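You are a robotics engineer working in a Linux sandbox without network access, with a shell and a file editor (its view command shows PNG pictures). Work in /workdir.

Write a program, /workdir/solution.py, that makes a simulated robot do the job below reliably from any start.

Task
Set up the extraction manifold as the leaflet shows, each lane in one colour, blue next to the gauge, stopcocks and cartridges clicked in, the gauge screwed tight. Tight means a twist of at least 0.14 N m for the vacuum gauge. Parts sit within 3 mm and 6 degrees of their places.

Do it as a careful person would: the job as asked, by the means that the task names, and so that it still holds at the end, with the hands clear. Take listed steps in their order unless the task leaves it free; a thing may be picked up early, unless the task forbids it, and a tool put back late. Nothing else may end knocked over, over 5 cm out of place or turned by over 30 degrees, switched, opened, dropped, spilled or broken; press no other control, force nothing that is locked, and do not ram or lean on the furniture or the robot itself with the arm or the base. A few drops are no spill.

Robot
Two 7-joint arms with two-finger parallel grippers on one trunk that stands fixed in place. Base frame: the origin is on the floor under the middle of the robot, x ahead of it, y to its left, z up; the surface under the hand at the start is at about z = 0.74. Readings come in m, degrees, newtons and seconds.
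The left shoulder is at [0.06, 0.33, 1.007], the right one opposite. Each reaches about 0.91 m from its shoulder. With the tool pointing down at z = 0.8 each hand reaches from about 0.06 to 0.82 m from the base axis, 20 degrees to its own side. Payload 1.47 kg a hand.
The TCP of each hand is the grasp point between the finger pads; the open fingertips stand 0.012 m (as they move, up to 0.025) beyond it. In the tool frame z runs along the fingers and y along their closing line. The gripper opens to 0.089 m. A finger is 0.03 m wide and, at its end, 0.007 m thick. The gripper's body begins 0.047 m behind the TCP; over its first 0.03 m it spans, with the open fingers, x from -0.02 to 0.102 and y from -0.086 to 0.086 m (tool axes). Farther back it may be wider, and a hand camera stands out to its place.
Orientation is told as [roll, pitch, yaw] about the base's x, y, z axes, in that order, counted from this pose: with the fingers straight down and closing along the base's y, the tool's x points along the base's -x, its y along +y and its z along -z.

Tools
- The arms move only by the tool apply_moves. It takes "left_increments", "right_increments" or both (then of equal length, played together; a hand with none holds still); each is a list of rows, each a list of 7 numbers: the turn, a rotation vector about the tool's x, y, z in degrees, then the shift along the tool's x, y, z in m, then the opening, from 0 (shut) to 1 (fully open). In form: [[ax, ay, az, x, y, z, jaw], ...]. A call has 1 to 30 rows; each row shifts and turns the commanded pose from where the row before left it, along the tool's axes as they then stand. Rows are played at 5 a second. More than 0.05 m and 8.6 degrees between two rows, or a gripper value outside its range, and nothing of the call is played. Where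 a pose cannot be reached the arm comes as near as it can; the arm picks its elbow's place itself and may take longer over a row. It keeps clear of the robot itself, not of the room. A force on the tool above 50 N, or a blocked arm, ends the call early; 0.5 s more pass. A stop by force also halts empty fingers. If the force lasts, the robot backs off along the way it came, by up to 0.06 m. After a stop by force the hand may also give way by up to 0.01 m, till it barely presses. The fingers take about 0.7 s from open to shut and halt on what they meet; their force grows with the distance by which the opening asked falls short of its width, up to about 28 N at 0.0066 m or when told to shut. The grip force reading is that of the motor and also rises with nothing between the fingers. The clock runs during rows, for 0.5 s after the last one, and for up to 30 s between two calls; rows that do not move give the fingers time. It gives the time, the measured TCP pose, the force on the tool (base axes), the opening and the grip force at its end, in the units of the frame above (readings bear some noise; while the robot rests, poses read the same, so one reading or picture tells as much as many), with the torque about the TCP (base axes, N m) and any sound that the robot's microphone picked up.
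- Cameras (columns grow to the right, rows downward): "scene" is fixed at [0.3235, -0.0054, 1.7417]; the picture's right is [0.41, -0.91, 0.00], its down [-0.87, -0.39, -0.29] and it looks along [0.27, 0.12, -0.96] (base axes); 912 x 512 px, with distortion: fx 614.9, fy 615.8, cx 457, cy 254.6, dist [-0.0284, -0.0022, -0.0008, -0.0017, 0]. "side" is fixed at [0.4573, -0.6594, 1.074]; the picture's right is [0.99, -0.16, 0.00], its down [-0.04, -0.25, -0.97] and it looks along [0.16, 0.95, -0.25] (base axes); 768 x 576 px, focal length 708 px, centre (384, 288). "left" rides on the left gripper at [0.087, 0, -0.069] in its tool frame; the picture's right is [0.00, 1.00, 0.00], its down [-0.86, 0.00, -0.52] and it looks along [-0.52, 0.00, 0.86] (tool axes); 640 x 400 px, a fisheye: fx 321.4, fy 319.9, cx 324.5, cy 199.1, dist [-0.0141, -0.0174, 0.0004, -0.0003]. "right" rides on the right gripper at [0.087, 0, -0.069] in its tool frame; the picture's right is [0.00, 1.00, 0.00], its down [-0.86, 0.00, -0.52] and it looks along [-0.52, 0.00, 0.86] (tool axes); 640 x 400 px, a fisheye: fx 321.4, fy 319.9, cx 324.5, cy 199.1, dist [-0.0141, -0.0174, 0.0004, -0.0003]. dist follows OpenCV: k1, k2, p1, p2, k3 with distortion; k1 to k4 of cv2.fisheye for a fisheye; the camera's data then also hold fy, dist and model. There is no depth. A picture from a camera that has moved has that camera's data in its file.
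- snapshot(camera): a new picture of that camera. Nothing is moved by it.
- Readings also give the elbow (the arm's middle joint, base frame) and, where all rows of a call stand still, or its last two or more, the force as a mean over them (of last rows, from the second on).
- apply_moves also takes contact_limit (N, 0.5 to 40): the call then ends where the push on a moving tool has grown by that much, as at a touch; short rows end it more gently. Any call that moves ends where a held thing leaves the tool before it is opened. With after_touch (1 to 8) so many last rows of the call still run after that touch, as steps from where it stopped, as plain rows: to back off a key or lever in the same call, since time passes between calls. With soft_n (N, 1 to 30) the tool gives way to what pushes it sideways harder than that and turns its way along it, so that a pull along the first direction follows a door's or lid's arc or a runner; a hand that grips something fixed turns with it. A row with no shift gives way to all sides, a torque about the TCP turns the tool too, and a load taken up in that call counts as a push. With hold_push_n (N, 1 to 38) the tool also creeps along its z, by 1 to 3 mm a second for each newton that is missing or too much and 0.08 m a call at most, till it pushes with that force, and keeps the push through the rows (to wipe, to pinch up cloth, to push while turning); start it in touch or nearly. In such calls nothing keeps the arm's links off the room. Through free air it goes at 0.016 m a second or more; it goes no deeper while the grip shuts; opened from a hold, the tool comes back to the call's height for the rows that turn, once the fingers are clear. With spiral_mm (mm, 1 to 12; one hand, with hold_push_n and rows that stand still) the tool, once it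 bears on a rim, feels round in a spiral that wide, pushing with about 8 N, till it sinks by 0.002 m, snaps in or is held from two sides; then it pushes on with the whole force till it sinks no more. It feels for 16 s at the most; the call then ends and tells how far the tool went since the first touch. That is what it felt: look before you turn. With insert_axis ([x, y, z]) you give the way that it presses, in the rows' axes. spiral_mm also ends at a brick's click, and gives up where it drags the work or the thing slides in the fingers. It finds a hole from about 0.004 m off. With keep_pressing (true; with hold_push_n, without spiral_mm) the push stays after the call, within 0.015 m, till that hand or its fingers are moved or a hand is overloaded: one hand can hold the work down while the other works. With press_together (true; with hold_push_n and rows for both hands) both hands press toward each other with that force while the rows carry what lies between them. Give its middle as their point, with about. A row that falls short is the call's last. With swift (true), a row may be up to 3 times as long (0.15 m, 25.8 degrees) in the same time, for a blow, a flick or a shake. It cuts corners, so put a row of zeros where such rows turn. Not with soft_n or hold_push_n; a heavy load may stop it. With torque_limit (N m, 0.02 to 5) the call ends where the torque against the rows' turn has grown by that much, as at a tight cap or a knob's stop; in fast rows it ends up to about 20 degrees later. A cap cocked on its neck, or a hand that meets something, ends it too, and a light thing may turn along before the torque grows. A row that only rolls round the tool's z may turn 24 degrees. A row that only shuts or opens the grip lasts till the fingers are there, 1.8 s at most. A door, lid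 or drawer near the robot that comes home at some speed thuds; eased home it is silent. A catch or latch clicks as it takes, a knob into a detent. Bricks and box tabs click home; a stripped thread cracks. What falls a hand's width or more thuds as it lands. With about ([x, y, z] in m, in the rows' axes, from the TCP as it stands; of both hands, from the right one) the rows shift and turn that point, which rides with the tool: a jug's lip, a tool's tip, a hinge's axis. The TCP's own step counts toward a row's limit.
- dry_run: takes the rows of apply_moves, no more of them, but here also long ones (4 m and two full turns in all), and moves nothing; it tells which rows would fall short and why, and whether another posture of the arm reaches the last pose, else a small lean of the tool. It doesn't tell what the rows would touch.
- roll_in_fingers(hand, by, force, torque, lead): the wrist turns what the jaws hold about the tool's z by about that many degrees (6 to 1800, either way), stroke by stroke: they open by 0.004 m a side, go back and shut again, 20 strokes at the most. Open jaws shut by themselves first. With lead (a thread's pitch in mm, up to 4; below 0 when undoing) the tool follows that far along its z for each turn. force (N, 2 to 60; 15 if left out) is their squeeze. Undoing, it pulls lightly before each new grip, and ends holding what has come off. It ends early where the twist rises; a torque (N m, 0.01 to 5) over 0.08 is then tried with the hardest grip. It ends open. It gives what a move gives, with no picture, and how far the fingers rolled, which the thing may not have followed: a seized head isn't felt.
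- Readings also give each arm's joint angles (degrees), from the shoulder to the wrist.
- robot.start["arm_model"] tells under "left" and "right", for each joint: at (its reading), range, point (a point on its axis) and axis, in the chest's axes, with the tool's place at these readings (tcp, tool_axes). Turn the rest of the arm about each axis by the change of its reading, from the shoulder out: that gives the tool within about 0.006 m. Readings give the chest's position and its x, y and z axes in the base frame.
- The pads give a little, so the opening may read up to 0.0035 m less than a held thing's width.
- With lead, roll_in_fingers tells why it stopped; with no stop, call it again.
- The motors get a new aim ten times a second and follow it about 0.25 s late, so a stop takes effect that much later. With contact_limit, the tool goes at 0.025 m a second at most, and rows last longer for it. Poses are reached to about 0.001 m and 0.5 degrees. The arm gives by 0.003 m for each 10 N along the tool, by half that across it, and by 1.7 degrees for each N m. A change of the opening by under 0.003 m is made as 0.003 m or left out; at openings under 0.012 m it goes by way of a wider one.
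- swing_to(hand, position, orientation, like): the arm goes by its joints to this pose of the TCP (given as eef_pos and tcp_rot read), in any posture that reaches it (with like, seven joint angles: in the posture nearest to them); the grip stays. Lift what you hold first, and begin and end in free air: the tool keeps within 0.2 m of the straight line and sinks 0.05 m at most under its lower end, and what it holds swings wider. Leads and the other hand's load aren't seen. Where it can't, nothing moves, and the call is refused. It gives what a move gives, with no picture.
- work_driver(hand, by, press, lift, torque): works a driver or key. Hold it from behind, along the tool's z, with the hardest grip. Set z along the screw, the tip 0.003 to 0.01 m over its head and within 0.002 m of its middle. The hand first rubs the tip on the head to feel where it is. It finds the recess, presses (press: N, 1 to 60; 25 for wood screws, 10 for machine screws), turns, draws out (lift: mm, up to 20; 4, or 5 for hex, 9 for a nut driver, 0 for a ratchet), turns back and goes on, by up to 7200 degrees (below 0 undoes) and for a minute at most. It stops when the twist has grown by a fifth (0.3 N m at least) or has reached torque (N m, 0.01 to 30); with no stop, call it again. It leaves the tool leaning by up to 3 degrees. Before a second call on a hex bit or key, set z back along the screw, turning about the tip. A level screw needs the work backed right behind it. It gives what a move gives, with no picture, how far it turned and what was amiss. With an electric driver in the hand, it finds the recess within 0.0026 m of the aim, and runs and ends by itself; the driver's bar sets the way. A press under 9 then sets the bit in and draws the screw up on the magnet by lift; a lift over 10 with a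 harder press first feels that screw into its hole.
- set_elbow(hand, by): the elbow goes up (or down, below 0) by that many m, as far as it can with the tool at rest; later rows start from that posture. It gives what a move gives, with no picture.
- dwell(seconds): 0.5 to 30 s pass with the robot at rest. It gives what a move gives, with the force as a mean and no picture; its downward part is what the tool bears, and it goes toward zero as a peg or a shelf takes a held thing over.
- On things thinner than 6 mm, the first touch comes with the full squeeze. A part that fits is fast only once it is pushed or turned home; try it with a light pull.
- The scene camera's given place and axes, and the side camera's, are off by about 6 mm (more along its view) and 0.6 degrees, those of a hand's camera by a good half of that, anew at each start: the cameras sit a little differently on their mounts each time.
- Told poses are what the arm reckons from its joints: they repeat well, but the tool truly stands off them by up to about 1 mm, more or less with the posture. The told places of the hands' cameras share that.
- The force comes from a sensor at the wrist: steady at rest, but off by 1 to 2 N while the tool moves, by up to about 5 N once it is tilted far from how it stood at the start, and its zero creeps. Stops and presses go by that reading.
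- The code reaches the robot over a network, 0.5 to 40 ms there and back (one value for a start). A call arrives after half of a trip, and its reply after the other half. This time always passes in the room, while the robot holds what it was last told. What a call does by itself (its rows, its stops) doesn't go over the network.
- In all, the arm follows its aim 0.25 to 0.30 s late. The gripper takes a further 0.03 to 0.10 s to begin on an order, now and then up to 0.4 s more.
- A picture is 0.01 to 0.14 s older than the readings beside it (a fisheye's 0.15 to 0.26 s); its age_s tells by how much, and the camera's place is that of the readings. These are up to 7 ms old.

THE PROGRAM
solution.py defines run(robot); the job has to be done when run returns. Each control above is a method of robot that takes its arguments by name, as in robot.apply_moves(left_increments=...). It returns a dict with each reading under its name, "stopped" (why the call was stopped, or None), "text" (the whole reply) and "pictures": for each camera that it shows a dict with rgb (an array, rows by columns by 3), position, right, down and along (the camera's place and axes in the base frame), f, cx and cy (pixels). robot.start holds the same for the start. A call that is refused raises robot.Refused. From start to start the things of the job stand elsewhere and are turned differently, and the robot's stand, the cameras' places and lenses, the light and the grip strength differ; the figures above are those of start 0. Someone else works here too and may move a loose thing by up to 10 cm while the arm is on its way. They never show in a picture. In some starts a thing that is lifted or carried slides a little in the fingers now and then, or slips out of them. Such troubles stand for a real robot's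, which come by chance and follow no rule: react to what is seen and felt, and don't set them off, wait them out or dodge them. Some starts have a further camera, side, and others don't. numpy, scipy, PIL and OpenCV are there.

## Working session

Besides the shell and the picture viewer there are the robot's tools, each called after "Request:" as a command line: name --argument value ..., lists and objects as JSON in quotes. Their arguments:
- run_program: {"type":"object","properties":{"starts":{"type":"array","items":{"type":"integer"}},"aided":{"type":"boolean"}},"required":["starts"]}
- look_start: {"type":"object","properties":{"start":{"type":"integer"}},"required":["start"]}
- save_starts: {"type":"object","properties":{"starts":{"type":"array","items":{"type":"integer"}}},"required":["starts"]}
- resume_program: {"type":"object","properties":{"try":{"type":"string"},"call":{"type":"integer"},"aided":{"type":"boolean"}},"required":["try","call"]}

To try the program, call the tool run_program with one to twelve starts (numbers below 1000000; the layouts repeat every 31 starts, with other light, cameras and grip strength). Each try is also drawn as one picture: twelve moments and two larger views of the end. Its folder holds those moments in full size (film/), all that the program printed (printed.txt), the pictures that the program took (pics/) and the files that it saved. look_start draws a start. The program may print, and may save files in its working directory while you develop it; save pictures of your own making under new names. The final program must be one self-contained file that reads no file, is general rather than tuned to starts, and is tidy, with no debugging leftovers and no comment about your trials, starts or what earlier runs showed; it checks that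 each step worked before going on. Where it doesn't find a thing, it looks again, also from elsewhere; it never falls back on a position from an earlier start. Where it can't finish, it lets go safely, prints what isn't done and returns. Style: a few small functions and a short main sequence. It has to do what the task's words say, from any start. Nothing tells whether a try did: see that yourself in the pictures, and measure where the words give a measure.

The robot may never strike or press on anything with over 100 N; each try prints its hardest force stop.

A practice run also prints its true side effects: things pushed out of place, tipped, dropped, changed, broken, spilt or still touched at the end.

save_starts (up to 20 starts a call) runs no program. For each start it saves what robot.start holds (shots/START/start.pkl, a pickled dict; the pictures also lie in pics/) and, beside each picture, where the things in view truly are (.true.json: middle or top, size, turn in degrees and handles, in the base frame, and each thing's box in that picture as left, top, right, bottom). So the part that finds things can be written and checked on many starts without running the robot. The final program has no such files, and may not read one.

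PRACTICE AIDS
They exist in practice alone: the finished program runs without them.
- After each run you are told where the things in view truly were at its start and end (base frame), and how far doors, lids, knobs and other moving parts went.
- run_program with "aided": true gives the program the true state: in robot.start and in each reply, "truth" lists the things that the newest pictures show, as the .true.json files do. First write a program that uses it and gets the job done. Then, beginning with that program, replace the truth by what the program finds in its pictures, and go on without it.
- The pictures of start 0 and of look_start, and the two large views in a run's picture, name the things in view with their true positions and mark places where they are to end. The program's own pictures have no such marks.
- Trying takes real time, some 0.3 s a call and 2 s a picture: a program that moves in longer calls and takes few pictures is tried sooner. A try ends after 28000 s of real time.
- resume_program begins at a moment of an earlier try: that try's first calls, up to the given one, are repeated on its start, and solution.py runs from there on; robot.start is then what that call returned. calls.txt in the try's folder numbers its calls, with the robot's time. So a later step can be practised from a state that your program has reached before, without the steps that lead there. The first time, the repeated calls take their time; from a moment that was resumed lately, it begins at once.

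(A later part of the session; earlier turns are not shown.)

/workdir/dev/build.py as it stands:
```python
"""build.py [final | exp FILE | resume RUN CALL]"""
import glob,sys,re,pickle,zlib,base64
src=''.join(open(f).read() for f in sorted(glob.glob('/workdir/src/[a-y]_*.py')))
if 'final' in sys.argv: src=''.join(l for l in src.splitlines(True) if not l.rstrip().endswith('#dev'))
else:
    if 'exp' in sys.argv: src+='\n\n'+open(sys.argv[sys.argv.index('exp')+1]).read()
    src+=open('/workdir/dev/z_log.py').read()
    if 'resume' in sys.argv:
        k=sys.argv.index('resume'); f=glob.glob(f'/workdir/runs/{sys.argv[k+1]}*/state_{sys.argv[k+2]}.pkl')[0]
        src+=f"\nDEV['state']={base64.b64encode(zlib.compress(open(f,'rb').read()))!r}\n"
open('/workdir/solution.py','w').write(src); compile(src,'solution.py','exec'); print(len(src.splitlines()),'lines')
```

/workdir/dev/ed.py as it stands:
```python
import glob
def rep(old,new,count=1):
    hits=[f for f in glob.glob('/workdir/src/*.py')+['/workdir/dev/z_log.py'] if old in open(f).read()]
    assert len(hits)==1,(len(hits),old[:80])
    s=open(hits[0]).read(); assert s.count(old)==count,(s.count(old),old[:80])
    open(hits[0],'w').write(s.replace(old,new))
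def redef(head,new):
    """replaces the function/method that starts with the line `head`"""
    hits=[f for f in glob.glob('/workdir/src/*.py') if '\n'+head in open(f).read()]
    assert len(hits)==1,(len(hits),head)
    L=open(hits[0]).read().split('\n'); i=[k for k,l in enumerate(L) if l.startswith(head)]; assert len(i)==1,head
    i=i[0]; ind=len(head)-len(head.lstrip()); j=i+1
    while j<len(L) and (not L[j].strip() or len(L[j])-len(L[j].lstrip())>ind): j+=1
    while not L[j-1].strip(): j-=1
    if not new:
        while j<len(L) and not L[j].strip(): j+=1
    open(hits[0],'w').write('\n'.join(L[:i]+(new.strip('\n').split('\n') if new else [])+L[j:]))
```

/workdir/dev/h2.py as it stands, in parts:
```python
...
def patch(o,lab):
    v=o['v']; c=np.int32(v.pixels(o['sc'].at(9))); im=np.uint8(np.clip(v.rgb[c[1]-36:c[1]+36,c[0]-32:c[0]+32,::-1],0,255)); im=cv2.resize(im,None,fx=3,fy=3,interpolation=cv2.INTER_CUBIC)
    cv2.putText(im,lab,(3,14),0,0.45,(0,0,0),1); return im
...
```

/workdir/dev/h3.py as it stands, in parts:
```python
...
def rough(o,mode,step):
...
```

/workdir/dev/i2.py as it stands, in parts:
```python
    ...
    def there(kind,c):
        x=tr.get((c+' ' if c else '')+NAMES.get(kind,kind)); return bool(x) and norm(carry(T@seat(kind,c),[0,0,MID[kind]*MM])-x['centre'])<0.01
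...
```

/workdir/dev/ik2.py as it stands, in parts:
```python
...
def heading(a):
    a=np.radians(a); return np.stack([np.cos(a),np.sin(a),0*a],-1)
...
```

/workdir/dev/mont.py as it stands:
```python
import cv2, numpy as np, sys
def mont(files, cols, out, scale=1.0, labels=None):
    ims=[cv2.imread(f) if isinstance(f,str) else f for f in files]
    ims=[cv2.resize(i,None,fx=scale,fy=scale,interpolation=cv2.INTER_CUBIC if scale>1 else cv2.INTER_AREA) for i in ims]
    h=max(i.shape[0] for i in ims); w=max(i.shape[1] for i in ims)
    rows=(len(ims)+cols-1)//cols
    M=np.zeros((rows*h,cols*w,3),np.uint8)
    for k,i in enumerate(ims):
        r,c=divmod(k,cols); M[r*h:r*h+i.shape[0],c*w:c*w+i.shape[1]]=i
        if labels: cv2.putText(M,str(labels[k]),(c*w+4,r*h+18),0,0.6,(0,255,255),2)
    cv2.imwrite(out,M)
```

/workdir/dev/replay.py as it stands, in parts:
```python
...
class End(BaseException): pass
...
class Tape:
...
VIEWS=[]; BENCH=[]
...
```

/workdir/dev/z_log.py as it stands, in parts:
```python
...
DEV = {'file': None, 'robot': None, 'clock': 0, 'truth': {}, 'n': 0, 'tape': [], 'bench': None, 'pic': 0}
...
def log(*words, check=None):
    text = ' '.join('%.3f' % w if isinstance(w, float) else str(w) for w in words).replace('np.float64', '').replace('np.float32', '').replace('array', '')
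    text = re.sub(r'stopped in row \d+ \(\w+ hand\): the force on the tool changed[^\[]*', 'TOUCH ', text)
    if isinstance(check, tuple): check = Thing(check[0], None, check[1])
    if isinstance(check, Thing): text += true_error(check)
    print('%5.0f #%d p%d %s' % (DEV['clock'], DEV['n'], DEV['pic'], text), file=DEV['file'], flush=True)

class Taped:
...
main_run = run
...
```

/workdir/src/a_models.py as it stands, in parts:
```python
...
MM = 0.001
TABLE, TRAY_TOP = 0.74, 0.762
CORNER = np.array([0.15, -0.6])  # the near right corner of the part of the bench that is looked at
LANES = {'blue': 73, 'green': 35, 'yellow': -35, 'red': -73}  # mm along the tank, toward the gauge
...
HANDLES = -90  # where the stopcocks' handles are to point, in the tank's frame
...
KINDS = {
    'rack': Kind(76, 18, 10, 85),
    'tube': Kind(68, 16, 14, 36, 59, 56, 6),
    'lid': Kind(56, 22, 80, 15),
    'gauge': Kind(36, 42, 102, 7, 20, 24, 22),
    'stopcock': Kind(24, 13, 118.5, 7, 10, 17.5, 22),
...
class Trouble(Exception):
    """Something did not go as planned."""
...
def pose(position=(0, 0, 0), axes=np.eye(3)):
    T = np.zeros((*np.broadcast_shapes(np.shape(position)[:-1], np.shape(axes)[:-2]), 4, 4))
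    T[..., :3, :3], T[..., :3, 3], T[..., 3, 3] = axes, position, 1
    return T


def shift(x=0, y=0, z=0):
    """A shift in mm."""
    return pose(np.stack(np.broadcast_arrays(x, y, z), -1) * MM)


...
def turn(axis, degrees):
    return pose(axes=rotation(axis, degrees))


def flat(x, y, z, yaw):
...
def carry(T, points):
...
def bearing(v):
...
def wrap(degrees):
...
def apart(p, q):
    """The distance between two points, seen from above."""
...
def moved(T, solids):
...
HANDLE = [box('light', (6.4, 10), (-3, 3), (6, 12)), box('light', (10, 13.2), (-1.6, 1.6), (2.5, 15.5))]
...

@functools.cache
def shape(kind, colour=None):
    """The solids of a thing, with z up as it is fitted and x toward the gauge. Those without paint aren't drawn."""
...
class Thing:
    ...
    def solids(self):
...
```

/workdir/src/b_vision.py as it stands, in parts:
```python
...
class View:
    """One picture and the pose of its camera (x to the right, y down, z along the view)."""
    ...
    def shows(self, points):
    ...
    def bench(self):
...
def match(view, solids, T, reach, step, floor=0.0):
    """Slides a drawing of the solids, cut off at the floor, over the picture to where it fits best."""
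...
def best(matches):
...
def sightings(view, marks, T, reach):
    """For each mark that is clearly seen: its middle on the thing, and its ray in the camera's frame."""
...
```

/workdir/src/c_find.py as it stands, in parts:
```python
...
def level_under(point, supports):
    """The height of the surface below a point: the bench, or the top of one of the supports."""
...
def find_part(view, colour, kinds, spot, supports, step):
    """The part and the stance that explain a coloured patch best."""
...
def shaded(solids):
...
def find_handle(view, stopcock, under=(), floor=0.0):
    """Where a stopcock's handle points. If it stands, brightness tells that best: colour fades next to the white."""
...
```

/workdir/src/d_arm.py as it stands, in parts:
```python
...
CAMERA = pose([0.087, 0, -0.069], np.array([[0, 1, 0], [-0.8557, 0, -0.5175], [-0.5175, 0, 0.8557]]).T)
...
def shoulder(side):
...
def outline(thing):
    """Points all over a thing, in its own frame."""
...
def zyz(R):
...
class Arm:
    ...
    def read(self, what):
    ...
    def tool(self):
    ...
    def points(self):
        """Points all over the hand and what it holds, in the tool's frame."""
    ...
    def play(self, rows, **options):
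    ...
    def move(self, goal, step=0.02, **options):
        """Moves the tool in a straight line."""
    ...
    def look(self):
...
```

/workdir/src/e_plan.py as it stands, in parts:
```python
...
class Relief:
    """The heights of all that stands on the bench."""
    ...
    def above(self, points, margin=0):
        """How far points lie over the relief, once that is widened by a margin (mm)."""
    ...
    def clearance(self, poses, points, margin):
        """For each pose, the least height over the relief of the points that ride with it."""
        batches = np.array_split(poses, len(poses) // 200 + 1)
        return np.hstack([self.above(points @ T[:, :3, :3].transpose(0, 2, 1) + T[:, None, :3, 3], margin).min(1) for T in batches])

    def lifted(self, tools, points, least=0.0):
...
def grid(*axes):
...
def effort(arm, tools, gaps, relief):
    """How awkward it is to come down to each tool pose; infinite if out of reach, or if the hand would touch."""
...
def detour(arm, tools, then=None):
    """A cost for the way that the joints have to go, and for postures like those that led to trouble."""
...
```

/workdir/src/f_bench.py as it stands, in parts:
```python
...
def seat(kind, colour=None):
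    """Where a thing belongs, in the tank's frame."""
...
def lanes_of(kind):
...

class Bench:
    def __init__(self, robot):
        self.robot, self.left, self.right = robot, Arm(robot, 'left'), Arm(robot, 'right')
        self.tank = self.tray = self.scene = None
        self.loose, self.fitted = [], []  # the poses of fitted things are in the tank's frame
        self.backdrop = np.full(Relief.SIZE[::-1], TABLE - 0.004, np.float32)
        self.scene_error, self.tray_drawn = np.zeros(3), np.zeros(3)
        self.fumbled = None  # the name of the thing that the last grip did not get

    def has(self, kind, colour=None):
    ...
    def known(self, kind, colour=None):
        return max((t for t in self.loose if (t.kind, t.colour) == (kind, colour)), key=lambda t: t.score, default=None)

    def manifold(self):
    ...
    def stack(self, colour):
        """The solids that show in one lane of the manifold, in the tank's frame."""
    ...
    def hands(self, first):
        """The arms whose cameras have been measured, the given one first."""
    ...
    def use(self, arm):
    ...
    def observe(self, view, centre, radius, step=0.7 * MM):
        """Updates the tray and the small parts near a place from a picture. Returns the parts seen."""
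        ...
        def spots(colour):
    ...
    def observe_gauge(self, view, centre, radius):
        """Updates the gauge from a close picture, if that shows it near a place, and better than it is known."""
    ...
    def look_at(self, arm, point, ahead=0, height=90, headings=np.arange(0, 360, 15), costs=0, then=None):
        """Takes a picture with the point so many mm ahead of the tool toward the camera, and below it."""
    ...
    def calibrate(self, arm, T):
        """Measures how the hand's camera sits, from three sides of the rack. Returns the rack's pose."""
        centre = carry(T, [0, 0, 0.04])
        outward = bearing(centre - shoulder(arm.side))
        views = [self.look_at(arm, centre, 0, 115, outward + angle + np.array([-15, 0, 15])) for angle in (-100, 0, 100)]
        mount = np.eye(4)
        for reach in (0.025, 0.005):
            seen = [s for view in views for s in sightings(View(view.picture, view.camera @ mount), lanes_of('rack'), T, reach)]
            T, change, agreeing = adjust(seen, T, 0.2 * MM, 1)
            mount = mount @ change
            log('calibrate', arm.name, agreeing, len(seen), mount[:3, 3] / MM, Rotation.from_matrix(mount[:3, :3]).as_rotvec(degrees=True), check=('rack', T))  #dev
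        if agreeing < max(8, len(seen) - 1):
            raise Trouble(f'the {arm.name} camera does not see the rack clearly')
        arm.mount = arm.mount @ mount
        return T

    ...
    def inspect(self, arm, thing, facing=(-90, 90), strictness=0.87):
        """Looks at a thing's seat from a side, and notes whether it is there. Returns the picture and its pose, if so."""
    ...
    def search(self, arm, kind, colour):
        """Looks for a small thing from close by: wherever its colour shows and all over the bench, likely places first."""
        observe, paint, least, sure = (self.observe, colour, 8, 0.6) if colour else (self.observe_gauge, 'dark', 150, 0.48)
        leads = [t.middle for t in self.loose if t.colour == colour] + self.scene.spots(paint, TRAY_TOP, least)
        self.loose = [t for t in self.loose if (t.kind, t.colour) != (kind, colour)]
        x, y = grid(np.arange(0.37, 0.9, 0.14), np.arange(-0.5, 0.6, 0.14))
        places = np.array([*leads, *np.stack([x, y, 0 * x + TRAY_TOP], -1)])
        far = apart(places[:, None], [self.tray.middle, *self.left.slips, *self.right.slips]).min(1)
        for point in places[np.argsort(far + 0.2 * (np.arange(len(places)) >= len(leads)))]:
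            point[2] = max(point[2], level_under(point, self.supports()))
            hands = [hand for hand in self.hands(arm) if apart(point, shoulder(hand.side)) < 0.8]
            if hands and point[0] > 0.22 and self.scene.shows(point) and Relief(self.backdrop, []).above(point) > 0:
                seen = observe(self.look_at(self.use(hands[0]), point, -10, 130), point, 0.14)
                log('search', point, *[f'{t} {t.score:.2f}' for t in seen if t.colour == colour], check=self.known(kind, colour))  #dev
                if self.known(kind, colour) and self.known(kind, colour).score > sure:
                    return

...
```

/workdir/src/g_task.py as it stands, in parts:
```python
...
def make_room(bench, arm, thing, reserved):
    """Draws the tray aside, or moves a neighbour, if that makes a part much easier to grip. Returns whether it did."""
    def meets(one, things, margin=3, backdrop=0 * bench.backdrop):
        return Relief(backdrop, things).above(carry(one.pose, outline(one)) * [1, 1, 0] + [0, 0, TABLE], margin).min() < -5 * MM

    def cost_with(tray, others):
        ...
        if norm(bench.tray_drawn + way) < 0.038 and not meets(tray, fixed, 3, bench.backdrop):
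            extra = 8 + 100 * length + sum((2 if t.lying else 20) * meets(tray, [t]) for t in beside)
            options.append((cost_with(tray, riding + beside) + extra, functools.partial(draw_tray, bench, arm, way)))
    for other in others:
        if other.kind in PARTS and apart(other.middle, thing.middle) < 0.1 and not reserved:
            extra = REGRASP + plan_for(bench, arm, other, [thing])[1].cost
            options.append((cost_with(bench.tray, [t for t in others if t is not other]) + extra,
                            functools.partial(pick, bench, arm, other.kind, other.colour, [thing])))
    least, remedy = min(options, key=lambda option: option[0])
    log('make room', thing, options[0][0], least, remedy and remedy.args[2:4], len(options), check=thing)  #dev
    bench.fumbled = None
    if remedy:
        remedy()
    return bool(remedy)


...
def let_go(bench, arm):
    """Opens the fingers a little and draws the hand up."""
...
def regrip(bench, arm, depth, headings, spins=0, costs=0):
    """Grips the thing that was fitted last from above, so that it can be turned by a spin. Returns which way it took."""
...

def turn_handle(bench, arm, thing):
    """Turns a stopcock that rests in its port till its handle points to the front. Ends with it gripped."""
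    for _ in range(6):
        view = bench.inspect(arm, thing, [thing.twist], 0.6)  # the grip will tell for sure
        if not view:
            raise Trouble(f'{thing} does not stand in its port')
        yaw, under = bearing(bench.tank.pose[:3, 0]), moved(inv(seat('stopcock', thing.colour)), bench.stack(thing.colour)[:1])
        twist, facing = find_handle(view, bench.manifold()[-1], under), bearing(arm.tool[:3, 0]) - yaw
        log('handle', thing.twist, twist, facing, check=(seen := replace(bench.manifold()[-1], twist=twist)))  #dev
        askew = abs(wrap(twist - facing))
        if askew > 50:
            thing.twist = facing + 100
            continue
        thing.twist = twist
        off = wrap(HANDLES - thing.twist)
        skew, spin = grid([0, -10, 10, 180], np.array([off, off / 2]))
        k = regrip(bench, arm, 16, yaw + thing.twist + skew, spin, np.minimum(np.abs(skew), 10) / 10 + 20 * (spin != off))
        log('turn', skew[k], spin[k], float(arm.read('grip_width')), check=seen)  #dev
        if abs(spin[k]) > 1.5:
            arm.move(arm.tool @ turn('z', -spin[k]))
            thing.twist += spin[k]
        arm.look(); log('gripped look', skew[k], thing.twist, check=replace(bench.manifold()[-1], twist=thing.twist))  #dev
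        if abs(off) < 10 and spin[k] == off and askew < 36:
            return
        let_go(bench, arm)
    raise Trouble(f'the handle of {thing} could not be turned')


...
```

View /workdir/view/a.png

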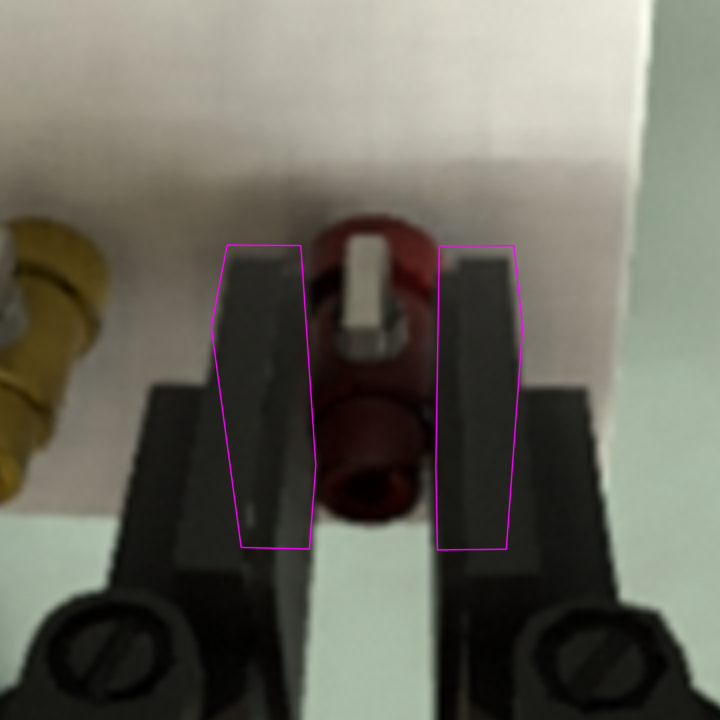

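```bash
cd /workdir/dev; python3 - <<'E'
from ed import *
redef('def turn_handle(', '''def trim_handle(arm, stopcock, heading):
    """Turns the gripped stopcock the last bit, by how its handle shows between the fingers. True if it then has the heading."""
    view, facing = arm.look(), bearing(arm.tool[:3, 0])
    T = flat(*arm.tool[:2, 3], stopcock.pose[2, 3], facing)
    lever = match(view, [('light', carry(T, HANDLE[1][1]))], np.eye(4), 5 * MM, 0.2 * MM)
    goal = heading - np.degrees(np.arcsin(lever.pose[:3, 3] @ T[:3, 1] / 0.012))
    log('gripped look', lever.score, wrap(goal - heading), wrap(facing - goal))  #dev
    if lever.score > 0.47:
        arm.move(arm.tool @ turn('z', wrap(facing - goal)))
        log('trimmed', wrap(bearing(arm.tool[:3, 0]) - goal), check=replace(stopcock, twist=HANDLES))  #dev
        return abs(wrap(bearing(arm.tool[:3, 0]) - goal)) < 2


def turn_handle(bench, arm, thing):
    """Turns a stopcock that rests in its port till its handle points to the front. Ends with it gripped."""
    for turns in range(6):
        view = bench.inspect(arm, thing, [thing.twist], 0.6)  # the grip will tell for sure
        if not view:
            raise Trouble(f'{thing} does not stand in its port')
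        yaw, stopcock = bearing(bench.tank.pose[:3, 0]), bench.manifold()[-1]
        under = moved(inv(seat('stopcock', thing.colour)), bench.stack(thing.colour)[:1])
        twist, facing = find_handle(view, stopcock, under), bearing(arm.tool[:3, 0]) - yaw
        log('handle', thing.twist, twist, facing, check=(seen := replace(stopcock, twist=twist)))  #dev
        if abs(wrap(twist - facing)) > 50:
            thing.twist = facing + 100
            continue
        off = wrap(HANDLES - twist)
        skew, spin = grid([0, -10, 10, 180], [off, off / 2])
        k = regrip(bench, arm, 16, yaw + twist + skew, spin, np.minimum(np.abs(skew) / 10, 12) + 20 * (spin != off))
        log('turn', skew[k], spin[k], float(arm.read('grip_width')), check=seen)  #dev
        arm.move(arm.tool @ turn('z', -spin[k]))
        thing.twist = twist + spin[k]
        if spin[k] == off and (trim_handle(arm, stopcock, yaw + HANDLES) or turns > 2 and abs(off) < 5):
            return
        let_go(bench, arm)
    raise Trouble(f'the handle of {thing} could not be turned')
''')
E
cd ..; python3 dev/build.py; grep -n "def trim_handle" -A48 src/g_task.py | tail -14; cat src/c_find.py | sed -n 1,112p
```

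```text
1698 lines
318-    raise Trouble(f'the handle of {thing} could not be turned')
319-
320-
321-def tighten(arm):
322-    """Screws the gripped gauge on. Returns whether it got tight."""
323-    arm.load, arm.gap = None, 0.05
324-    for _ in range(4):
325-        stopped = arm.call('roll_in_fingers', hand=arm.name, by=720, force=25, torque=0.2, lead=1.0)
326-        log('roll', stopped, arm.tool[:3, 3])  #dev
327-        if stopped:
328-            return 'torque asked' in stopped
329-
330-
331-def fasten(bench, arm, thing):


# ---------------------------------------------------------------- finding things

def find_by_lanes(view, solids, step):
    """A thing with the four coloured lanes, guessed from each pair of patches that lie the right distance apart."""
    spots = {colour: view.spots(colour, TABLE + max(p[:, 2].mean() for paint, p in solids if paint == colour)) for colour in LANES}
    guesses = []
    for a, b in itertools.combinations(LANES, 2):
        for p, q in itertools.product(spots[a], spots[b]):
            if abs(apart(p, q) / MM - LANES[a] + LANES[b]) < 6:
                guesses.append(flat(*p[:2], TABLE, bearing(p - q)) @ shift(-LANES[a]))
    found = best(match(view, solids, T, 4 * step, step) for T in guesses)
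    return swivel(view, solids, found.pose, 3, step) if guesses else found


def find_by_brass(view, solids, step):
    """The tank, guessed from each brass-coloured patch."""
    guesses = [match(view, solids, flat(*p[:2], TABLE, yaw) @ shift(-127), 6 * step, step)
               for p in view.spots('yellow', TABLE + 0.07, 250, 6000) for yaw in range(0, 360, 10)]
    return best(swivel(view, solids, m.pose, 4, step) for m in sorted(guesses, key=lambda m: -m.score)[:4])


def find_tray(view, step):
    mask = cv2.remap(view.layer('slate'), view.bench, None, cv2.INTER_LINEAR) > 0.5
    mask = cv2.morphologyEx(mask.astype(np.uint8), cv2.MORPH_OPEN, np.ones((5, 5)))
    solids, guesses = shape('tray'), []
    for outline in cv2.findContours(mask, cv2.RETR_EXTERNAL, cv2.CHAIN_APPROX_SIMPLE)[0]:
        middle, (a, b), yaw = cv2.minAreaRect(outline)
        if a * b > 4500:
            T = flat(*CORNER + np.multiply(middle, 1.5 * MM), TABLE, yaw + 90 * (b > a))
            guesses.append(swivel(view, solids, match(view, solids, T, 0.03, step).pose, 4, step))
    return best(guesses)


def find_backdrop(view, things):
    """A cautious relief of whatever large thing stands at the back of the bench, such as the leaflet."""
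    for thing in things:
        view.erase('paper', moved(thing.pose, thing.solids))
    mask = view.from_above(['paper'], CORNER, Relief.SIZE, TABLE, Relief.CELL)[0] > 0.5
    mask = cv2.morphologyEx(mask.astype(np.uint8), cv2.MORPH_CLOSE, np.ones((7, 7)))
    mask = cv2.morphologyEx(mask, cv2.MORPH_OPEN, np.ones((25, 25)))
    mask[:, :int(0.4 / Relief.CELL)] = 0
    mask = cv2.morphologyEx(mask, cv2.MORPH_CLOSE, np.ones((61, 61)))
    return TABLE - 0.004 + np.minimum(2.4 * Relief.CELL * np.cumsum(mask, 1, np.float32), 0.35)


def level_under(point, supports):
    """The height of the surface below a point: the bench, or the top of one of the supports."""
    for support in supports:
        slab = support.solids[0][1]
        if np.all(np.abs(carry(inv(support.pose), point)[:2]) < slab[:, :2].max(0)):
            return support.pose[2, 3] + slab[:, 2].max()
    return TABLE


def laid(kind, floor):
    """The pose of a part that lies along x."""
    return pose([0, 0, floor + KINDS[kind].width / 2 * MM]) @ turn('y', 88 if kind == 'cartridge' else 90)


def stances(kind, floor):
    """The ways in which a part may rest on a level, as poses over the origin, and how likely each is."""
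    odds = (0.85 if floor == TRAY_TOP else 1) * (0.9 if kind == 'tube' else 1)
    ways = [(turn('z', yaw) @ laid(kind, floor), odds) for yaw in range(0, 360, 30)]
    if kind == 'gauge':  # on its face, or leaning on its stem
        ways.append((pose([0, 0, floor + 36 * MM]) @ turn('y', 180), odds))
        ways += [(flat(0, 0, floor + 5.5 * MM, yaw) @ turn('y', 48), odds) for yaw in range(0, 360, 30)]
    if floor == TRAY_TOP:
        ways.append((pose([0, 0, TABLE + KINDS[kind].stowed * MM]), 1))  # in its place on the tray
    if kind != 'stopcock':
        ways.append((pose([0, 0, floor + 6 * MM * (kind == 'cartridge')]), 0.96 if kind == 'tube' else 0.9))  # on its end
    return ways


def find_part(view, colour, kinds, spot, supports, step):
    """The part and the stance that explain a coloured patch best."""
    around = 0.025 * np.array([[0, 0, 0], [1, 0, 0], [-1, 0, 0], [0, 1, 0], [0, -1, 0]])
    floors = {round(level_under(view.onto(spot, z) + d, supports), 3) for z in (0.75, 0.8, 0.86) for d in around}
    guesses = []
    for kind, floor in itertools.product(kinds, floors):
        for stance, odds in stances(kind, floor):
            part = Thing(kind, colour, stance)
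            T = pose(view.onto(spot, part.middle[2]) - part.middle) @ stance
            if abs(level_under(T[:3, 3], supports) - floor) < 0.03:
                part.score, part.pose, weight = match(view, part.solids, T, (10 if colour else 18) * MM, 1.5 * step, floor)
                if abs(level_under(part.at(KINDS[kind].top / 2), supports) - floor) < 0.002:
                    guesses.append((weight * odds, part, floor, odds))
    guesses.sort(key=lambda guess: -guess[0])
    finer = []
    for _, part, floor, odds in [g for kind in kinds for g in [g for g in guesses if g[1].kind == kind][:4]]:
        found = (swivel(view, part.solids, part.pose, 10, step, floor) if part.lying
                 else match(view, part.solids, part.pose, 3 * step, step, floor))
        finer.append((found.weight * odds, replace(part, pose=found.pose, score=found.score * odds)))
    return max(finer, key=lambda guess: guess[0], default=(0, Thing('tube')))[1]


def find_gauge(view, near, reach, supports, step):
    """The gauge, guessed from its white face and, as it may have fallen over, from each dark or brass-coloured patch."""
    face = match(view, shape('gauge'), pose(near - [0, 0, 0.02]), reach, 1.5 * step).pose[:3, 3] + [0, 0, 0.02]
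    patches = view.spots('dark', near[2], 150, 9000) + view.spots('yellow', near[2])
    spots = [face] + [spot for spot in patches if apart(spot, near) < reach]
    return max((find_part(view, None, ['gauge'], spot, supports, step) for spot in spots), key=lambda thing: thing.score)


def shaded(solids):
    return [('body', points) for _, points in solids]


def find_handle(view, stopcock, under=(), floor=0.0):
    """Where a stopcock's handle points. If it stands, brightness tells that best: colour fades next to the white."""
    def solids(twist):
```

```bash
cd /workdir; cat dev/build.py; python3 dev/build.py final; cp solution.py /tmp/final.py; python3 dev/build.py; awk 'length>120' /tmp/final.py | wc -l;  awk 'length>128 {print FNR": "length}' /tmp/final.py | tr '\n' ' '; python3 -m pyflakes /tmp/final.py 2>&1 | head; python3 - <<'E'
import ast,re
src=open('/tmp/final.py').read(); t=ast.parse(src)
names=set()
for n in ast.walk(t):
    if isinstance(n,(ast.FunctionDef,ast.ClassDef)): names.add(n.name)
for n in t.body:
    if isinstance(n,ast.Assign):
        for x in ast.walk(n.targets[0]):
            if isinstance(x,ast.Name): names.add(x.id)
print([n for n in names if len(re.findall(r'\b'+n+r'\b',src))<2])
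for f in ast.walk(t):
    if isinstance(f,ast.FunctionDef):
        st={x.id for x in ast.walk(f) if isinstance(x,ast.Name) and isinstance(x.ctx,ast.Store)}|{a.arg for a in f.args.args}
        ld={x.id for x in ast.walk(f) if isinstance(x,ast.Name) and isinstance(x.ctx,ast.Load)}
        if st-ld-{'_','self'}: print(f.name,st-ld-{'_','self'})
print(sorted(((f.end_lineno-f.lineno+1,f.name) for f in ast.walk(t) if isinstance(f,ast.FunctionDef)),reverse=True)[:12], len([f for f in ast.walk(t) if isinstance(f,ast.FunctionDef)]))
E
```

```text
"""build.py [final | exp FILE | resume RUN CALL]"""
import glob,sys,re,pickle,zlib,base64
src=''.join(open(f).read() for f in sorted(glob.glob('/workdir/src/[a-y]_*.py')))
if 'final' in sys.argv: src=''.join(l for l in src.splitlines(True) if not l.rstrip().endswith('#dev'))
else:
    if 'exp' in sys.argv: src+='\n\n'+open(sys.argv[sys.argv.index('exp')+1]).read()
    src+=open('/workdir/dev/z_log.py').read()
    if 'resume' in sys.argv:
        k=sys.argv.index('resume'); f=glob.glob(f'/workdir/runs/{sys.argv[k+1]}*/state_{sys.argv[k+2]}.pkl')[0]
        src+=f"\nDEV['state']={base64.b64encode(zlib.compress(open(f,'rb').read()))!r}\n"
open('/workdir/solution.py','w').write(src); compile(src,'solution.py','exec'); print(len(src.splitlines()),'lines')
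1589 lines
1698 lines
40
365: 131 658: 133 695: 132 792: 129 806: 129 961: 134 1077: 130 1122: 139 1166: 137 1479: 134 
python3.13: No module named pyflakes
['__str__']
make_room {'least'}
bring_near {'thing', 'again'}
get_bearings {'thing', 'again'}
find_small_parts {'thing', 'again'}
search {'seen'}
[(32, 'pick'), (32, 'make_room'), (29, 'tank_route'), (29, 'grasps'), (27, 'bring_near'), (26, 'layer'), (24, 'match'), (21, 'turn_handle'), (21, 'inverse'), (20, 'shape'), (20, 'observe'), (20, 'grip')] 160
```

```bash
cd /workdir; awk 'length>120 && !/#dev$/ {print}' src/*.py
```

```text
        if self.kind == 'tube' and self.lying:  # it stands out from the tray by its brightness, from the bench by its hue
                layer = np.clip((saturation - 0.3) / 0.35, 0, 1) * np.clip(((40 if name == 'green' else 22) - off) / 8, 0, 1)
        if max(rough.score, found.score) > (0.3 if mark[0][0] == 'dark' else 0.4) and view.shows(carry(found.pose, middle)):
    spots = {colour: view.spots(colour, TABLE + max(p[:, 2].mean() for paint, p in solids if paint == colour)) for colour in LANES}
        ways.append((pose([0, 0, floor + 6 * MM * (kind == 'cartridge')]), 0.96 if kind == 'tube' else 0.9))  # on its end
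                part.score, part.pose, weight = match(view, part.solids, T, (10 if colour else 18) * MM, 1.5 * step, floor)
    """The gauge, guessed from its white face and, as it may have fallen over, from each dark or brass-coloured patch."""
    return max((find_part(view, None, ['gauge'], spot, supports, step) for spot in spots), key=lambda thing: thing.score)
        return shaded(s for s in solids(twist) if s[0] in LANES) + [('flank', knob), ('flank', lever), ('lit', lever[1::2])]
    q = np.stack([*zyz(upper), np.degrees(bend) + 22.91, *zyz(fore.transpose(0, 2, 1) @ tools[:, :3, :3] * [-1, -1, 1])], -1)
        if self.load and self.gap == 0 and (self.read('grip_width') < 0.004 or 'left the tool' in str(self.reply['stopped'])):
        slides = Rotation.from_rotvec(-np.outer(np.arange(count), swing) / count, degrees=True).apply(way[:3, 3] / count)
        angles = np.degrees([np.arctan2(-R[1, 2], R[1, 1]), np.arctan2(-R[2, 0], R[0, 0])]).tolist() + [float(wrap(yaw))]
        if stopped := self.call('swing_to', hand=self.name, position=goal[:3, 3].tolist(), orientation=angles, like=joints.tolist()):
        col, row = (np.clip((points[..., k] - CORNER[k]) / self.CELL + 0.5, 0, self.SIZE[k] - 1).astype(int) for k in (0, 1))
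        return np.hstack([self.above(points @ T[:, :3, :3].transpose(0, 2, 1) + T[:, None, :3, 3], margin).min(1) for T in batches])
        return shift(z=np.maximum(0.02 - self.clearance(tools, points, 12), TABLE + 0.08 - lowest).clip(least) / MM) @ tools
            true = skew == 0 and abs(tilt) <= {'stopcock': 0, 'cartridge': 20, 'gauge': 30, 'tube': 60}[thing.kind] and not slide
            width = KINDS[thing.kind].width * MM if thing.lying and 0 < skew < 90 else np.ptp(span)  # the grip turns it straight
        return sorted((arm for arm in (self.left, self.right) if arm.mount is not CAMERA), key=lambda arm: arm is not first)
        largest = 6000 if level_under(centre, self.supports()) > 0.8 else 1700  # on the lid a part is close to the camera
            return [p for p in view.spots(colour, centre[2], most=largest) if apart(p, centre) < radius and backdrop.above(p) > -0.03]
        views = [self.look_at(arm, centre, 0, 115, outward + angle + np.array([-15, 0, 15])) for angle in (-100, 0, 100)]
            seen = [s for view in views for s in sightings(View(view.picture, view.camera @ mount), lanes_of('rack'), T, reach)]
        """Looks at a thing's seat from a side, and notes whether it is there. Returns the picture and its pose, if so."""
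        """Looks for a small thing from close by: wherever its colour shows and all over the bench, likely places first."""
        observe, paint, least, sure = (self.observe, colour, 8, 0.6) if colour else (self.observe_gauge, 'dark', 150, 0.48)
            seen = self.observe(view, thing.middle, 0.07) if thing.colour else self.observe_gauge(view, thing.middle, 0.04)
            return max((t for t in seen if (t.kind, t.colour) == (thing.kind, thing.colour)), key=lambda t: t.score, default=None)
        return np.vstack([poses, pose(spot) @ turn('z', yaws) @ inv(underneath) @ thing.pose]), np.r_[costs, 0 * yaws + 15]
        if (not (thing.kind == 'gauge' and thing.upright) if aside else not reserved) and all(extra < plan.cost for _, plan, _ in options):
        return Relief(backdrop, things).above(carry(one.pose, outline(one)) * [1, 1, 0] + [0, 0, TABLE], margin).min() < -5 * MM
    for angle, length in itertools.product(range(0, 360, 45), (0.02, 0.036) if level_under(thing.middle, [bench.tray]) == TABLE else ()):
    """Measures how the rack or the lid hangs in the fingers. One that has slid hangs askew, and has to be gripped anew."""
    """Grips the thing that was fitted last from above, so that it can be turned by a spin. Returns which way it took."""
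    k = np.argmin(costs + effort(arm, start, gap, relief) + effort(arm, end, gap, relief) + 50 * winding + detour(arm, start))
    """Turns the gripped stopcock the last bit, by how its handle shows between the fingers. True if it then has the heading."""
    """The cost and the stops of a way, of one or two straight legs, on which the tank gets to where it is best worked on."""
    in_the_way = [t for t in choices[k] if Relief(bench.backdrop, lane).above(carry(t.pose, outline(t)) * [1, 1, 0], 9).min() < -0.83]
    """Runs the steps and strikes them off. After trouble it makes all safe, looks at the bench anew, and tries again."""
```

```bash
cd /workdir/dev; python3 - <<'E'
from ed import *
rep("""        if self.kind == 'tube' and self.lying:  # it stands out from the tray by its brightness, from the bench by its hue
""","""        if self.kind == 'tube' and self.lying:  # it stands out from the tray by brightness, from the bench by hue
""")
rep("""                layer = np.clip((saturation - 0.3) / 0.35, 0, 1) * np.clip(((40 if name == 'green' else 22) - off) / 8, 0, 1)
""","""                leeway = 40 if name == 'green' else 22
                layer = np.clip((saturation - 0.3) / 0.35, 0, 1) * np.clip((leeway - off) / 8, 0, 1)
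""")
rep("""        if max(rough.score, found.score) > (0.3 if mark[0][0] == 'dark' else 0.4) and view.shows(carry(found.pose, middle)):
""","""        clear = max(rough.score, found.score) > (0.3 if mark[0][0] == 'dark' else 0.4)
        if clear and view.shows(carry(found.pose, middle)):
""")
rep("""    spots = {colour: view.spots(colour, TABLE + max(p[:, 2].mean() for paint, p in solids if paint == colour)) for colour in LANES}
""","""    spots = {colour: view.spots(colour, TABLE + max(points[:, 2].mean() for paint, points in solids if paint == colour))
             for colour in LANES}
""")
rep("""    if kind != 'stopcock':
        ways.append((pose([0, 0, floor + 6 * MM * (kind == 'cartridge')]), 0.96 if kind == 'tube' else 0.9))  # on its end
""","""    if kind != 'stopcock':  # on its end
        ways.append((pose([0, 0, floor + 6 * MM * (kind == 'cartridge')]), 0.96 if kind == 'tube' else 0.9))
""")
rep("""    guesses = []
    for kind, floor in itertools.product(kinds, floors):""","""    guesses, reach = [], (10 if colour else 18) * MM
    for kind, floor in itertools.product(kinds, floors):""")
rep("T, (10 if colour else 18) * MM, 1.5 * step, floor)","T, reach, 1.5 * step, floor)")
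rep("as it may have fallen over, from each dark or brass-coloured patch.","as it may have fallen over, from each dark or brassy patch.")
rep("""    return max((find_part(view, None, ['gauge'], spot, supports, step) for spot in spots), key=lambda thing: thing.score)
""","""    return best(find_part(view, None, ['gauge'], spot, supports, step) for spot in spots)
""")
rep("""        return shaded(s for s in solids(twist) if s[0] in LANES) + [('flank', knob), ('flank', lever), ('lit', lever[1::2])]
""","""        body = shaded(solid for solid in solids(twist) if solid[0] in LANES)
        return body + [('flank', knob), ('flank', lever), ('lit', lever[1::2])]
""")
rep("""    q = np.stack([*zyz(upper), np.degrees(bend) + 22.91, *zyz(fore.transpose(0, 2, 1) @ tools[:, :3, :3] * [-1, -1, 1])], -1)
""","""    hand = fore.transpose(0, 2, 1) @ tools[:, :3, :3] * [-1, -1, 1]
    q = np.stack([*zyz(upper), np.degrees(bend) + 22.91, *zyz(hand)], -1)
""")
rep("""        if self.load and self.gap == 0 and (self.read('grip_width') < 0.004 or 'left the tool' in str(self.reply['stopped'])):
""","""        empty = self.read('grip_width') < 0.004 or 'left the tool' in str(self.reply['stopped'])
        if self.load and self.gap == 0 and empty:
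""")
rep("""        slides = Rotation.from_rotvec(-np.outer(np.arange(count), swing) / count, degrees=True).apply(way[:3, 3] / count)
        return self.play([[*swing / count, *slide] for slide in slides] + [np.zeros(6)], **options)
""","""        turned = Rotation.from_rotvec(-np.outer(np.arange(count), swing) / count, degrees=True)
        rows = [[*swing / count, *slide] for slide in turned.apply(way[:3, 3] / count)]
        return self.play(rows + [np.zeros(6)], **options)
""")
rep("""        angles = np.degrees([np.arctan2(-R[1, 2], R[1, 1]), np.arctan2(-R[2, 0], R[0, 0])]).tolist() + [float(wrap(yaw))]
        if stopped := self.call('swing_to', hand=self.name, position=goal[:3, 3].tolist(), orientation=angles, like=joints.tolist()):
""","""        roll, pitch = np.degrees([np.arctan2(-R[1, 2], R[1, 1]), np.arctan2(-R[2, 0], R[0, 0])]).tolist()
        stopped = self.call('swing_to', hand=self.name, position=goal[:3, 3].tolist(),
                            orientation=[roll, pitch, float(wrap(yaw))], like=joints.tolist())
        if stopped:
""")
rep("""        col, row = (np.clip((points[..., k] - CORNER[k]) / self.CELL + 0.5, 0, self.SIZE[k] - 1).astype(int) for k in (0, 1))
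""","""        col, row = (np.clip((points[..., k] - CORNER[k]) / self.CELL + 0.5, 0, self.SIZE[k] - 1).astype(int)
                    for k in (0, 1))
""")
rep("""        batches = np.array_split(poses, len(poses) // 200 + 1)
        return np.hstack([self.above(points @ T[:, :3, :3].transpose(0, 2, 1) + T[:, None, :3, 3], margin).min(1) for T in batches])
""","""        return np.hstack([self.above(points @ T[:, :3, :3].transpose(0, 2, 1) + T[:, None, :3, 3], margin).min(1)
                          for T in np.array_split(poses, len(poses) // 200 + 1)])
""")
rep("""        return shift(z=np.maximum(0.02 - self.clearance(tools, points, 12), TABLE + 0.08 - lowest).clip(least) / MM) @ tools
""","""        lift = np.maximum(0.02 - self.clearance(tools, points, 12), TABLE + 0.08 - lowest).clip(least)
        return shift(z=lift / MM) @ tools
""")
rep("""            true = skew == 0 and abs(tilt) <= {'stopcock': 0, 'cartridge': 20, 'gauge': 30, 'tube': 60}[thing.kind] and not slide
""","""            steepest = {'stopcock': 0, 'cartridge': 20, 'gauge': 30, 'tube': 60}[thing.kind]
            true = skew == 0 and abs(tilt) <= steepest and not slide
""")
rep("""            width = KINDS[thing.kind].width * MM if thing.lying and 0 < skew < 90 else np.ptp(span)  # the grip turns it straight
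""","""            straightened = thing.lying and 0 < skew < 90  # by the grip
            width = KINDS[thing.kind].width * MM if straightened else np.ptp(span)
""")
rep("""        return sorted((arm for arm in (self.left, self.right) if arm.mount is not CAMERA), key=lambda arm: arm is not first)
""","""        measured = [arm for arm in (self.left, self.right) if arm.mount is not CAMERA]
        return sorted(measured, key=lambda arm: arm is not first)
""")
rep("  # on the lid a part is close to the camera","  # a part on the lid looks larger")
rep("""            return [p for p in view.spots(colour, centre[2], most=largest) if apart(p, centre) < radius and backdrop.above(p) > -0.03]
""","""            return [spot for spot in view.spots(colour, centre[2], most=largest)
                    if apart(spot, centre) < radius and backdrop.above(spot) > -0.03]
""")
rep("""        outward = bearing(centre - shoulder(arm.side))
        views = [self.look_at(arm, centre, 0, 115, outward + angle + np.array([-15, 0, 15])) for angle in (-100, 0, 100)]
""","""        outward = bearing(centre - shoulder(arm.side)) + np.array([-15, 0, 15])
        views = [self.look_at(arm, centre, 0, 115, outward + angle) for angle in (-100, 0, 100)]
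""")
rep("""            seen = [s for view in views for s in sightings(View(view.picture, view.camera @ mount), lanes_of('rack'), T, reach)]
""","""            corrected = [View(view.picture, view.camera @ mount) for view in views]
            seen = [sighting for view in corrected for sighting in sightings(view, lanes_of('rack'), T, reach)]
""")
rep("and notes whether it is there. Returns the picture and its pose, if so.","and notes whether it is there. Returns the picture, if so.")
rep("Looks for a small thing from close by: wherever its colour shows and all over the bench, likely places first.","Looks closely for a small thing: wherever its colour shows, and all over the bench, likely places first.")
rep("""        observe, paint, least, sure = (self.observe, colour, 8, 0.6) if colour else (self.observe_gauge, 'dark', 150, 0.48)
""","""        observe = self.observe if colour else self.observe_gauge
        paint, least, sure = (colour, 8, 0.6) if colour else ('dark', 150, 0.48)
""")
rep("""                seen = observe(self.look_at(self.use(hands[0]), point, -10, 130), point, 0.14)
                log('search', point, *[f'{t} {t.score:.2f}' for t in seen if t.colour == colour], check=self.known(kind, colour))  #dev
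""","""                observe(self.look_at(self.use(hands[0]), point, -10, 130), point, 0.14)
                log('search', point, *[f'{t} {t.score:.2f}' for t in self.loose if t.colour == colour], check=self.known(kind, colour))  #dev
""")
rep("""            seen = self.observe(view, thing.middle, 0.07) if thing.colour else self.observe_gauge(view, thing.middle, 0.04)
            return max((t for t in seen if (t.kind, t.colour) == (thing.kind, thing.colour)), key=lambda t: t.score, default=None)
""","""            observe, radius = (self.observe, 0.07) if thing.colour else (self.observe_gauge, 0.04)
            return likeliest(observe(view, thing.middle, radius), thing.kind, thing.colour)
""")
rep("""        return max((t for t in self.loose if (t.kind, t.colour) == (kind, colour)), key=lambda t: t.score, default=None)
""","""        return likeliest(self.loose, kind, colour)
""")
rep("""class Bench:
""","""def likeliest(things, kind, colour):
    return max((t for t in things if (t.kind, t.colour) == (kind, colour)), key=lambda t: t.score, default=None)


class Bench:
""")
rep("""        return np.vstack([poses, pose(spot) @ turn('z', yaws) @ inv(underneath) @ thing.pose]), np.r_[costs, 0 * yaws + 15]
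""","""        unchanged = pose(spot) @ turn('z', yaws) @ inv(underneath) @ thing.pose
        return np.vstack([poses, unchanged]), np.r_[costs, np.full(len(yaws), 15)]
""")
rep("""        if (not (thing.kind == 'gauge' and thing.upright) if aside else not reserved) and all(extra < plan.cost for _, plan, _ in options):
""","""        allowed = not (thing.kind == 'gauge' and thing.upright) if aside else not reserved
        if allowed and all(extra < plan.cost for _, plan, _ in options):
""")
rep("""    def meets(one, things, margin=3, backdrop=0 * bench.backdrop):
        return Relief(backdrop, things).above(carry(one.pose, outline(one)) * [1, 1, 0] + [0, 0, TABLE], margin).min() < -5 * MM
""","""    def meets(one, things, margin=3, backdrop=0 * bench.backdrop):
        return Relief(backdrop, things).above(footprint(one), margin).min() < -5 * MM
""")
rep("""@functools.cache
def hand_points(""","""def footprint(thing):
    return carry(thing.pose, outline(thing)) * [1, 1, 0] + [0, 0, TABLE]


@functools.cache
def hand_points(""")
rep("""    for angle, length in itertools.product(range(0, 360, 45), (0.02, 0.036) if level_under(thing.middle, [bench.tray]) == TABLE else ()):
""","""    lengths = (0.02, 0.036) if level_under(thing.middle, [bench.tray]) == TABLE else ()
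    for angle, length in itertools.product(range(0, 360, 45), lengths):
""")
rep("""    least, remedy = min(options, key=lambda option: option[0])
    log('make room', thing, options[0][0], least,""","""    _, remedy = min(options, key=lambda option: option[0])
    log('make room', thing, options[0][0], _,""")
rep("One that has slid hangs askew, and has to be gripped anew.","One that has slid has to be gripped anew.")
rep("Grips the thing that was fitted last from above, so that it can be turned by a spin. Returns which way it took.","Grips the thing fitted last from above, so that it can be turned by a spin. Returns which way it took.")
rep("""    k = np.argmin(costs + effort(arm, start, gap, relief) + effort(arm, end, gap, relief) + 50 * winding + detour(arm, start))
""","""    costs = costs + effort(arm, start, gap, relief) + effort(arm, end, gap, relief)
    k = np.argmin(costs + 50 * winding + detour(arm, start))
""")
rep("Turns the gripped stopcock the last bit, by how its handle shows between the fingers. True if it then has the heading.","Turns the gripped stopcock the last bit, by how its handle shows between the fingers. True if it is done.")
rep("The cost and the stops of a way, of one or two straight legs, on which the tank gets to where it is best worked on.","The cost and the stops of a way, of one or two straight legs, to where the tank is best worked on.")
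rep("""    in_the_way = [t for t in choices[k] if Relief(bench.backdrop, lane).above(carry(t.pose, outline(t)) * [1, 1, 0], 9).min() < -0.83]
""","""    in_the_way = [t for t in choices[k] if Relief(bench.backdrop, lane).above(footprint(t), 9).min() < -0.09]
""")
rep("Runs the steps and strikes them off. After trouble it makes all safe, looks at the bench anew, and tries again.","Runs the steps and strikes them off. After trouble it makes all safe, looks anew, and tries again.")
E
cd ..; awk 'length>120 && !/#dev$/ {print}' src/*.py; python3 dev/build.py; cd dev; cat > eq.py <<'E'
"""replays a tape and compares the calls"""
from replay import *
run=sys.argv[1]
class Cmp(Tape):
    def __getattr__(s,name):
        f=Tape.__getattr__(s,name)
        def call(**kw):
            VIEWS.clear()
            if s.i<len(s.tape):
                n,k,r=s.tape[s.i]
                same=n==name and k.keys()==kw.keys() and all(np.allclose(k[a],kw[a],atol=1e-6) if not isinstance(k[a],str) else k[a]==kw[a] for a in k)
                if not same: print(run,'differs at',s.i+1,n,name); raise End()
            return f(**kw)
        return call
DEV['file']=open(f'/tmp/replay_{run}.log','w')
t=Cmp(run)
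try: main_run(Taped(t)); print(run,'same to the end',t.i,len(t.tape))
except End: pass
E
(timeout 500 python3 eq.py 038_start127 & timeout 500 python3 eq.py 038_start121; wait); tail -n2 /tmp/replay_038*.log | cut -c1-150
```

```text
1727 lines
Trouble: the rack slipped out of the fingers.
Trouble: operands could not be broadcast together with shapes (3,7) (2,7) .
038_start121 differs at 265 apply_moves apply_moves
Trouble: the green stopcock slipped out of the fingers.
Trouble: operands could not be broadcast together with shapes (3,7) (2,7) .
038_start127 differs at 299 apply_moves apply_moves
==> /tmp/replay_038_start121.log <==

  488 #265 p44 ===== the green stopcock

==> /tmp/replay_038_start127.log <==

  623 #299 p49 ===== the green stopcock
```

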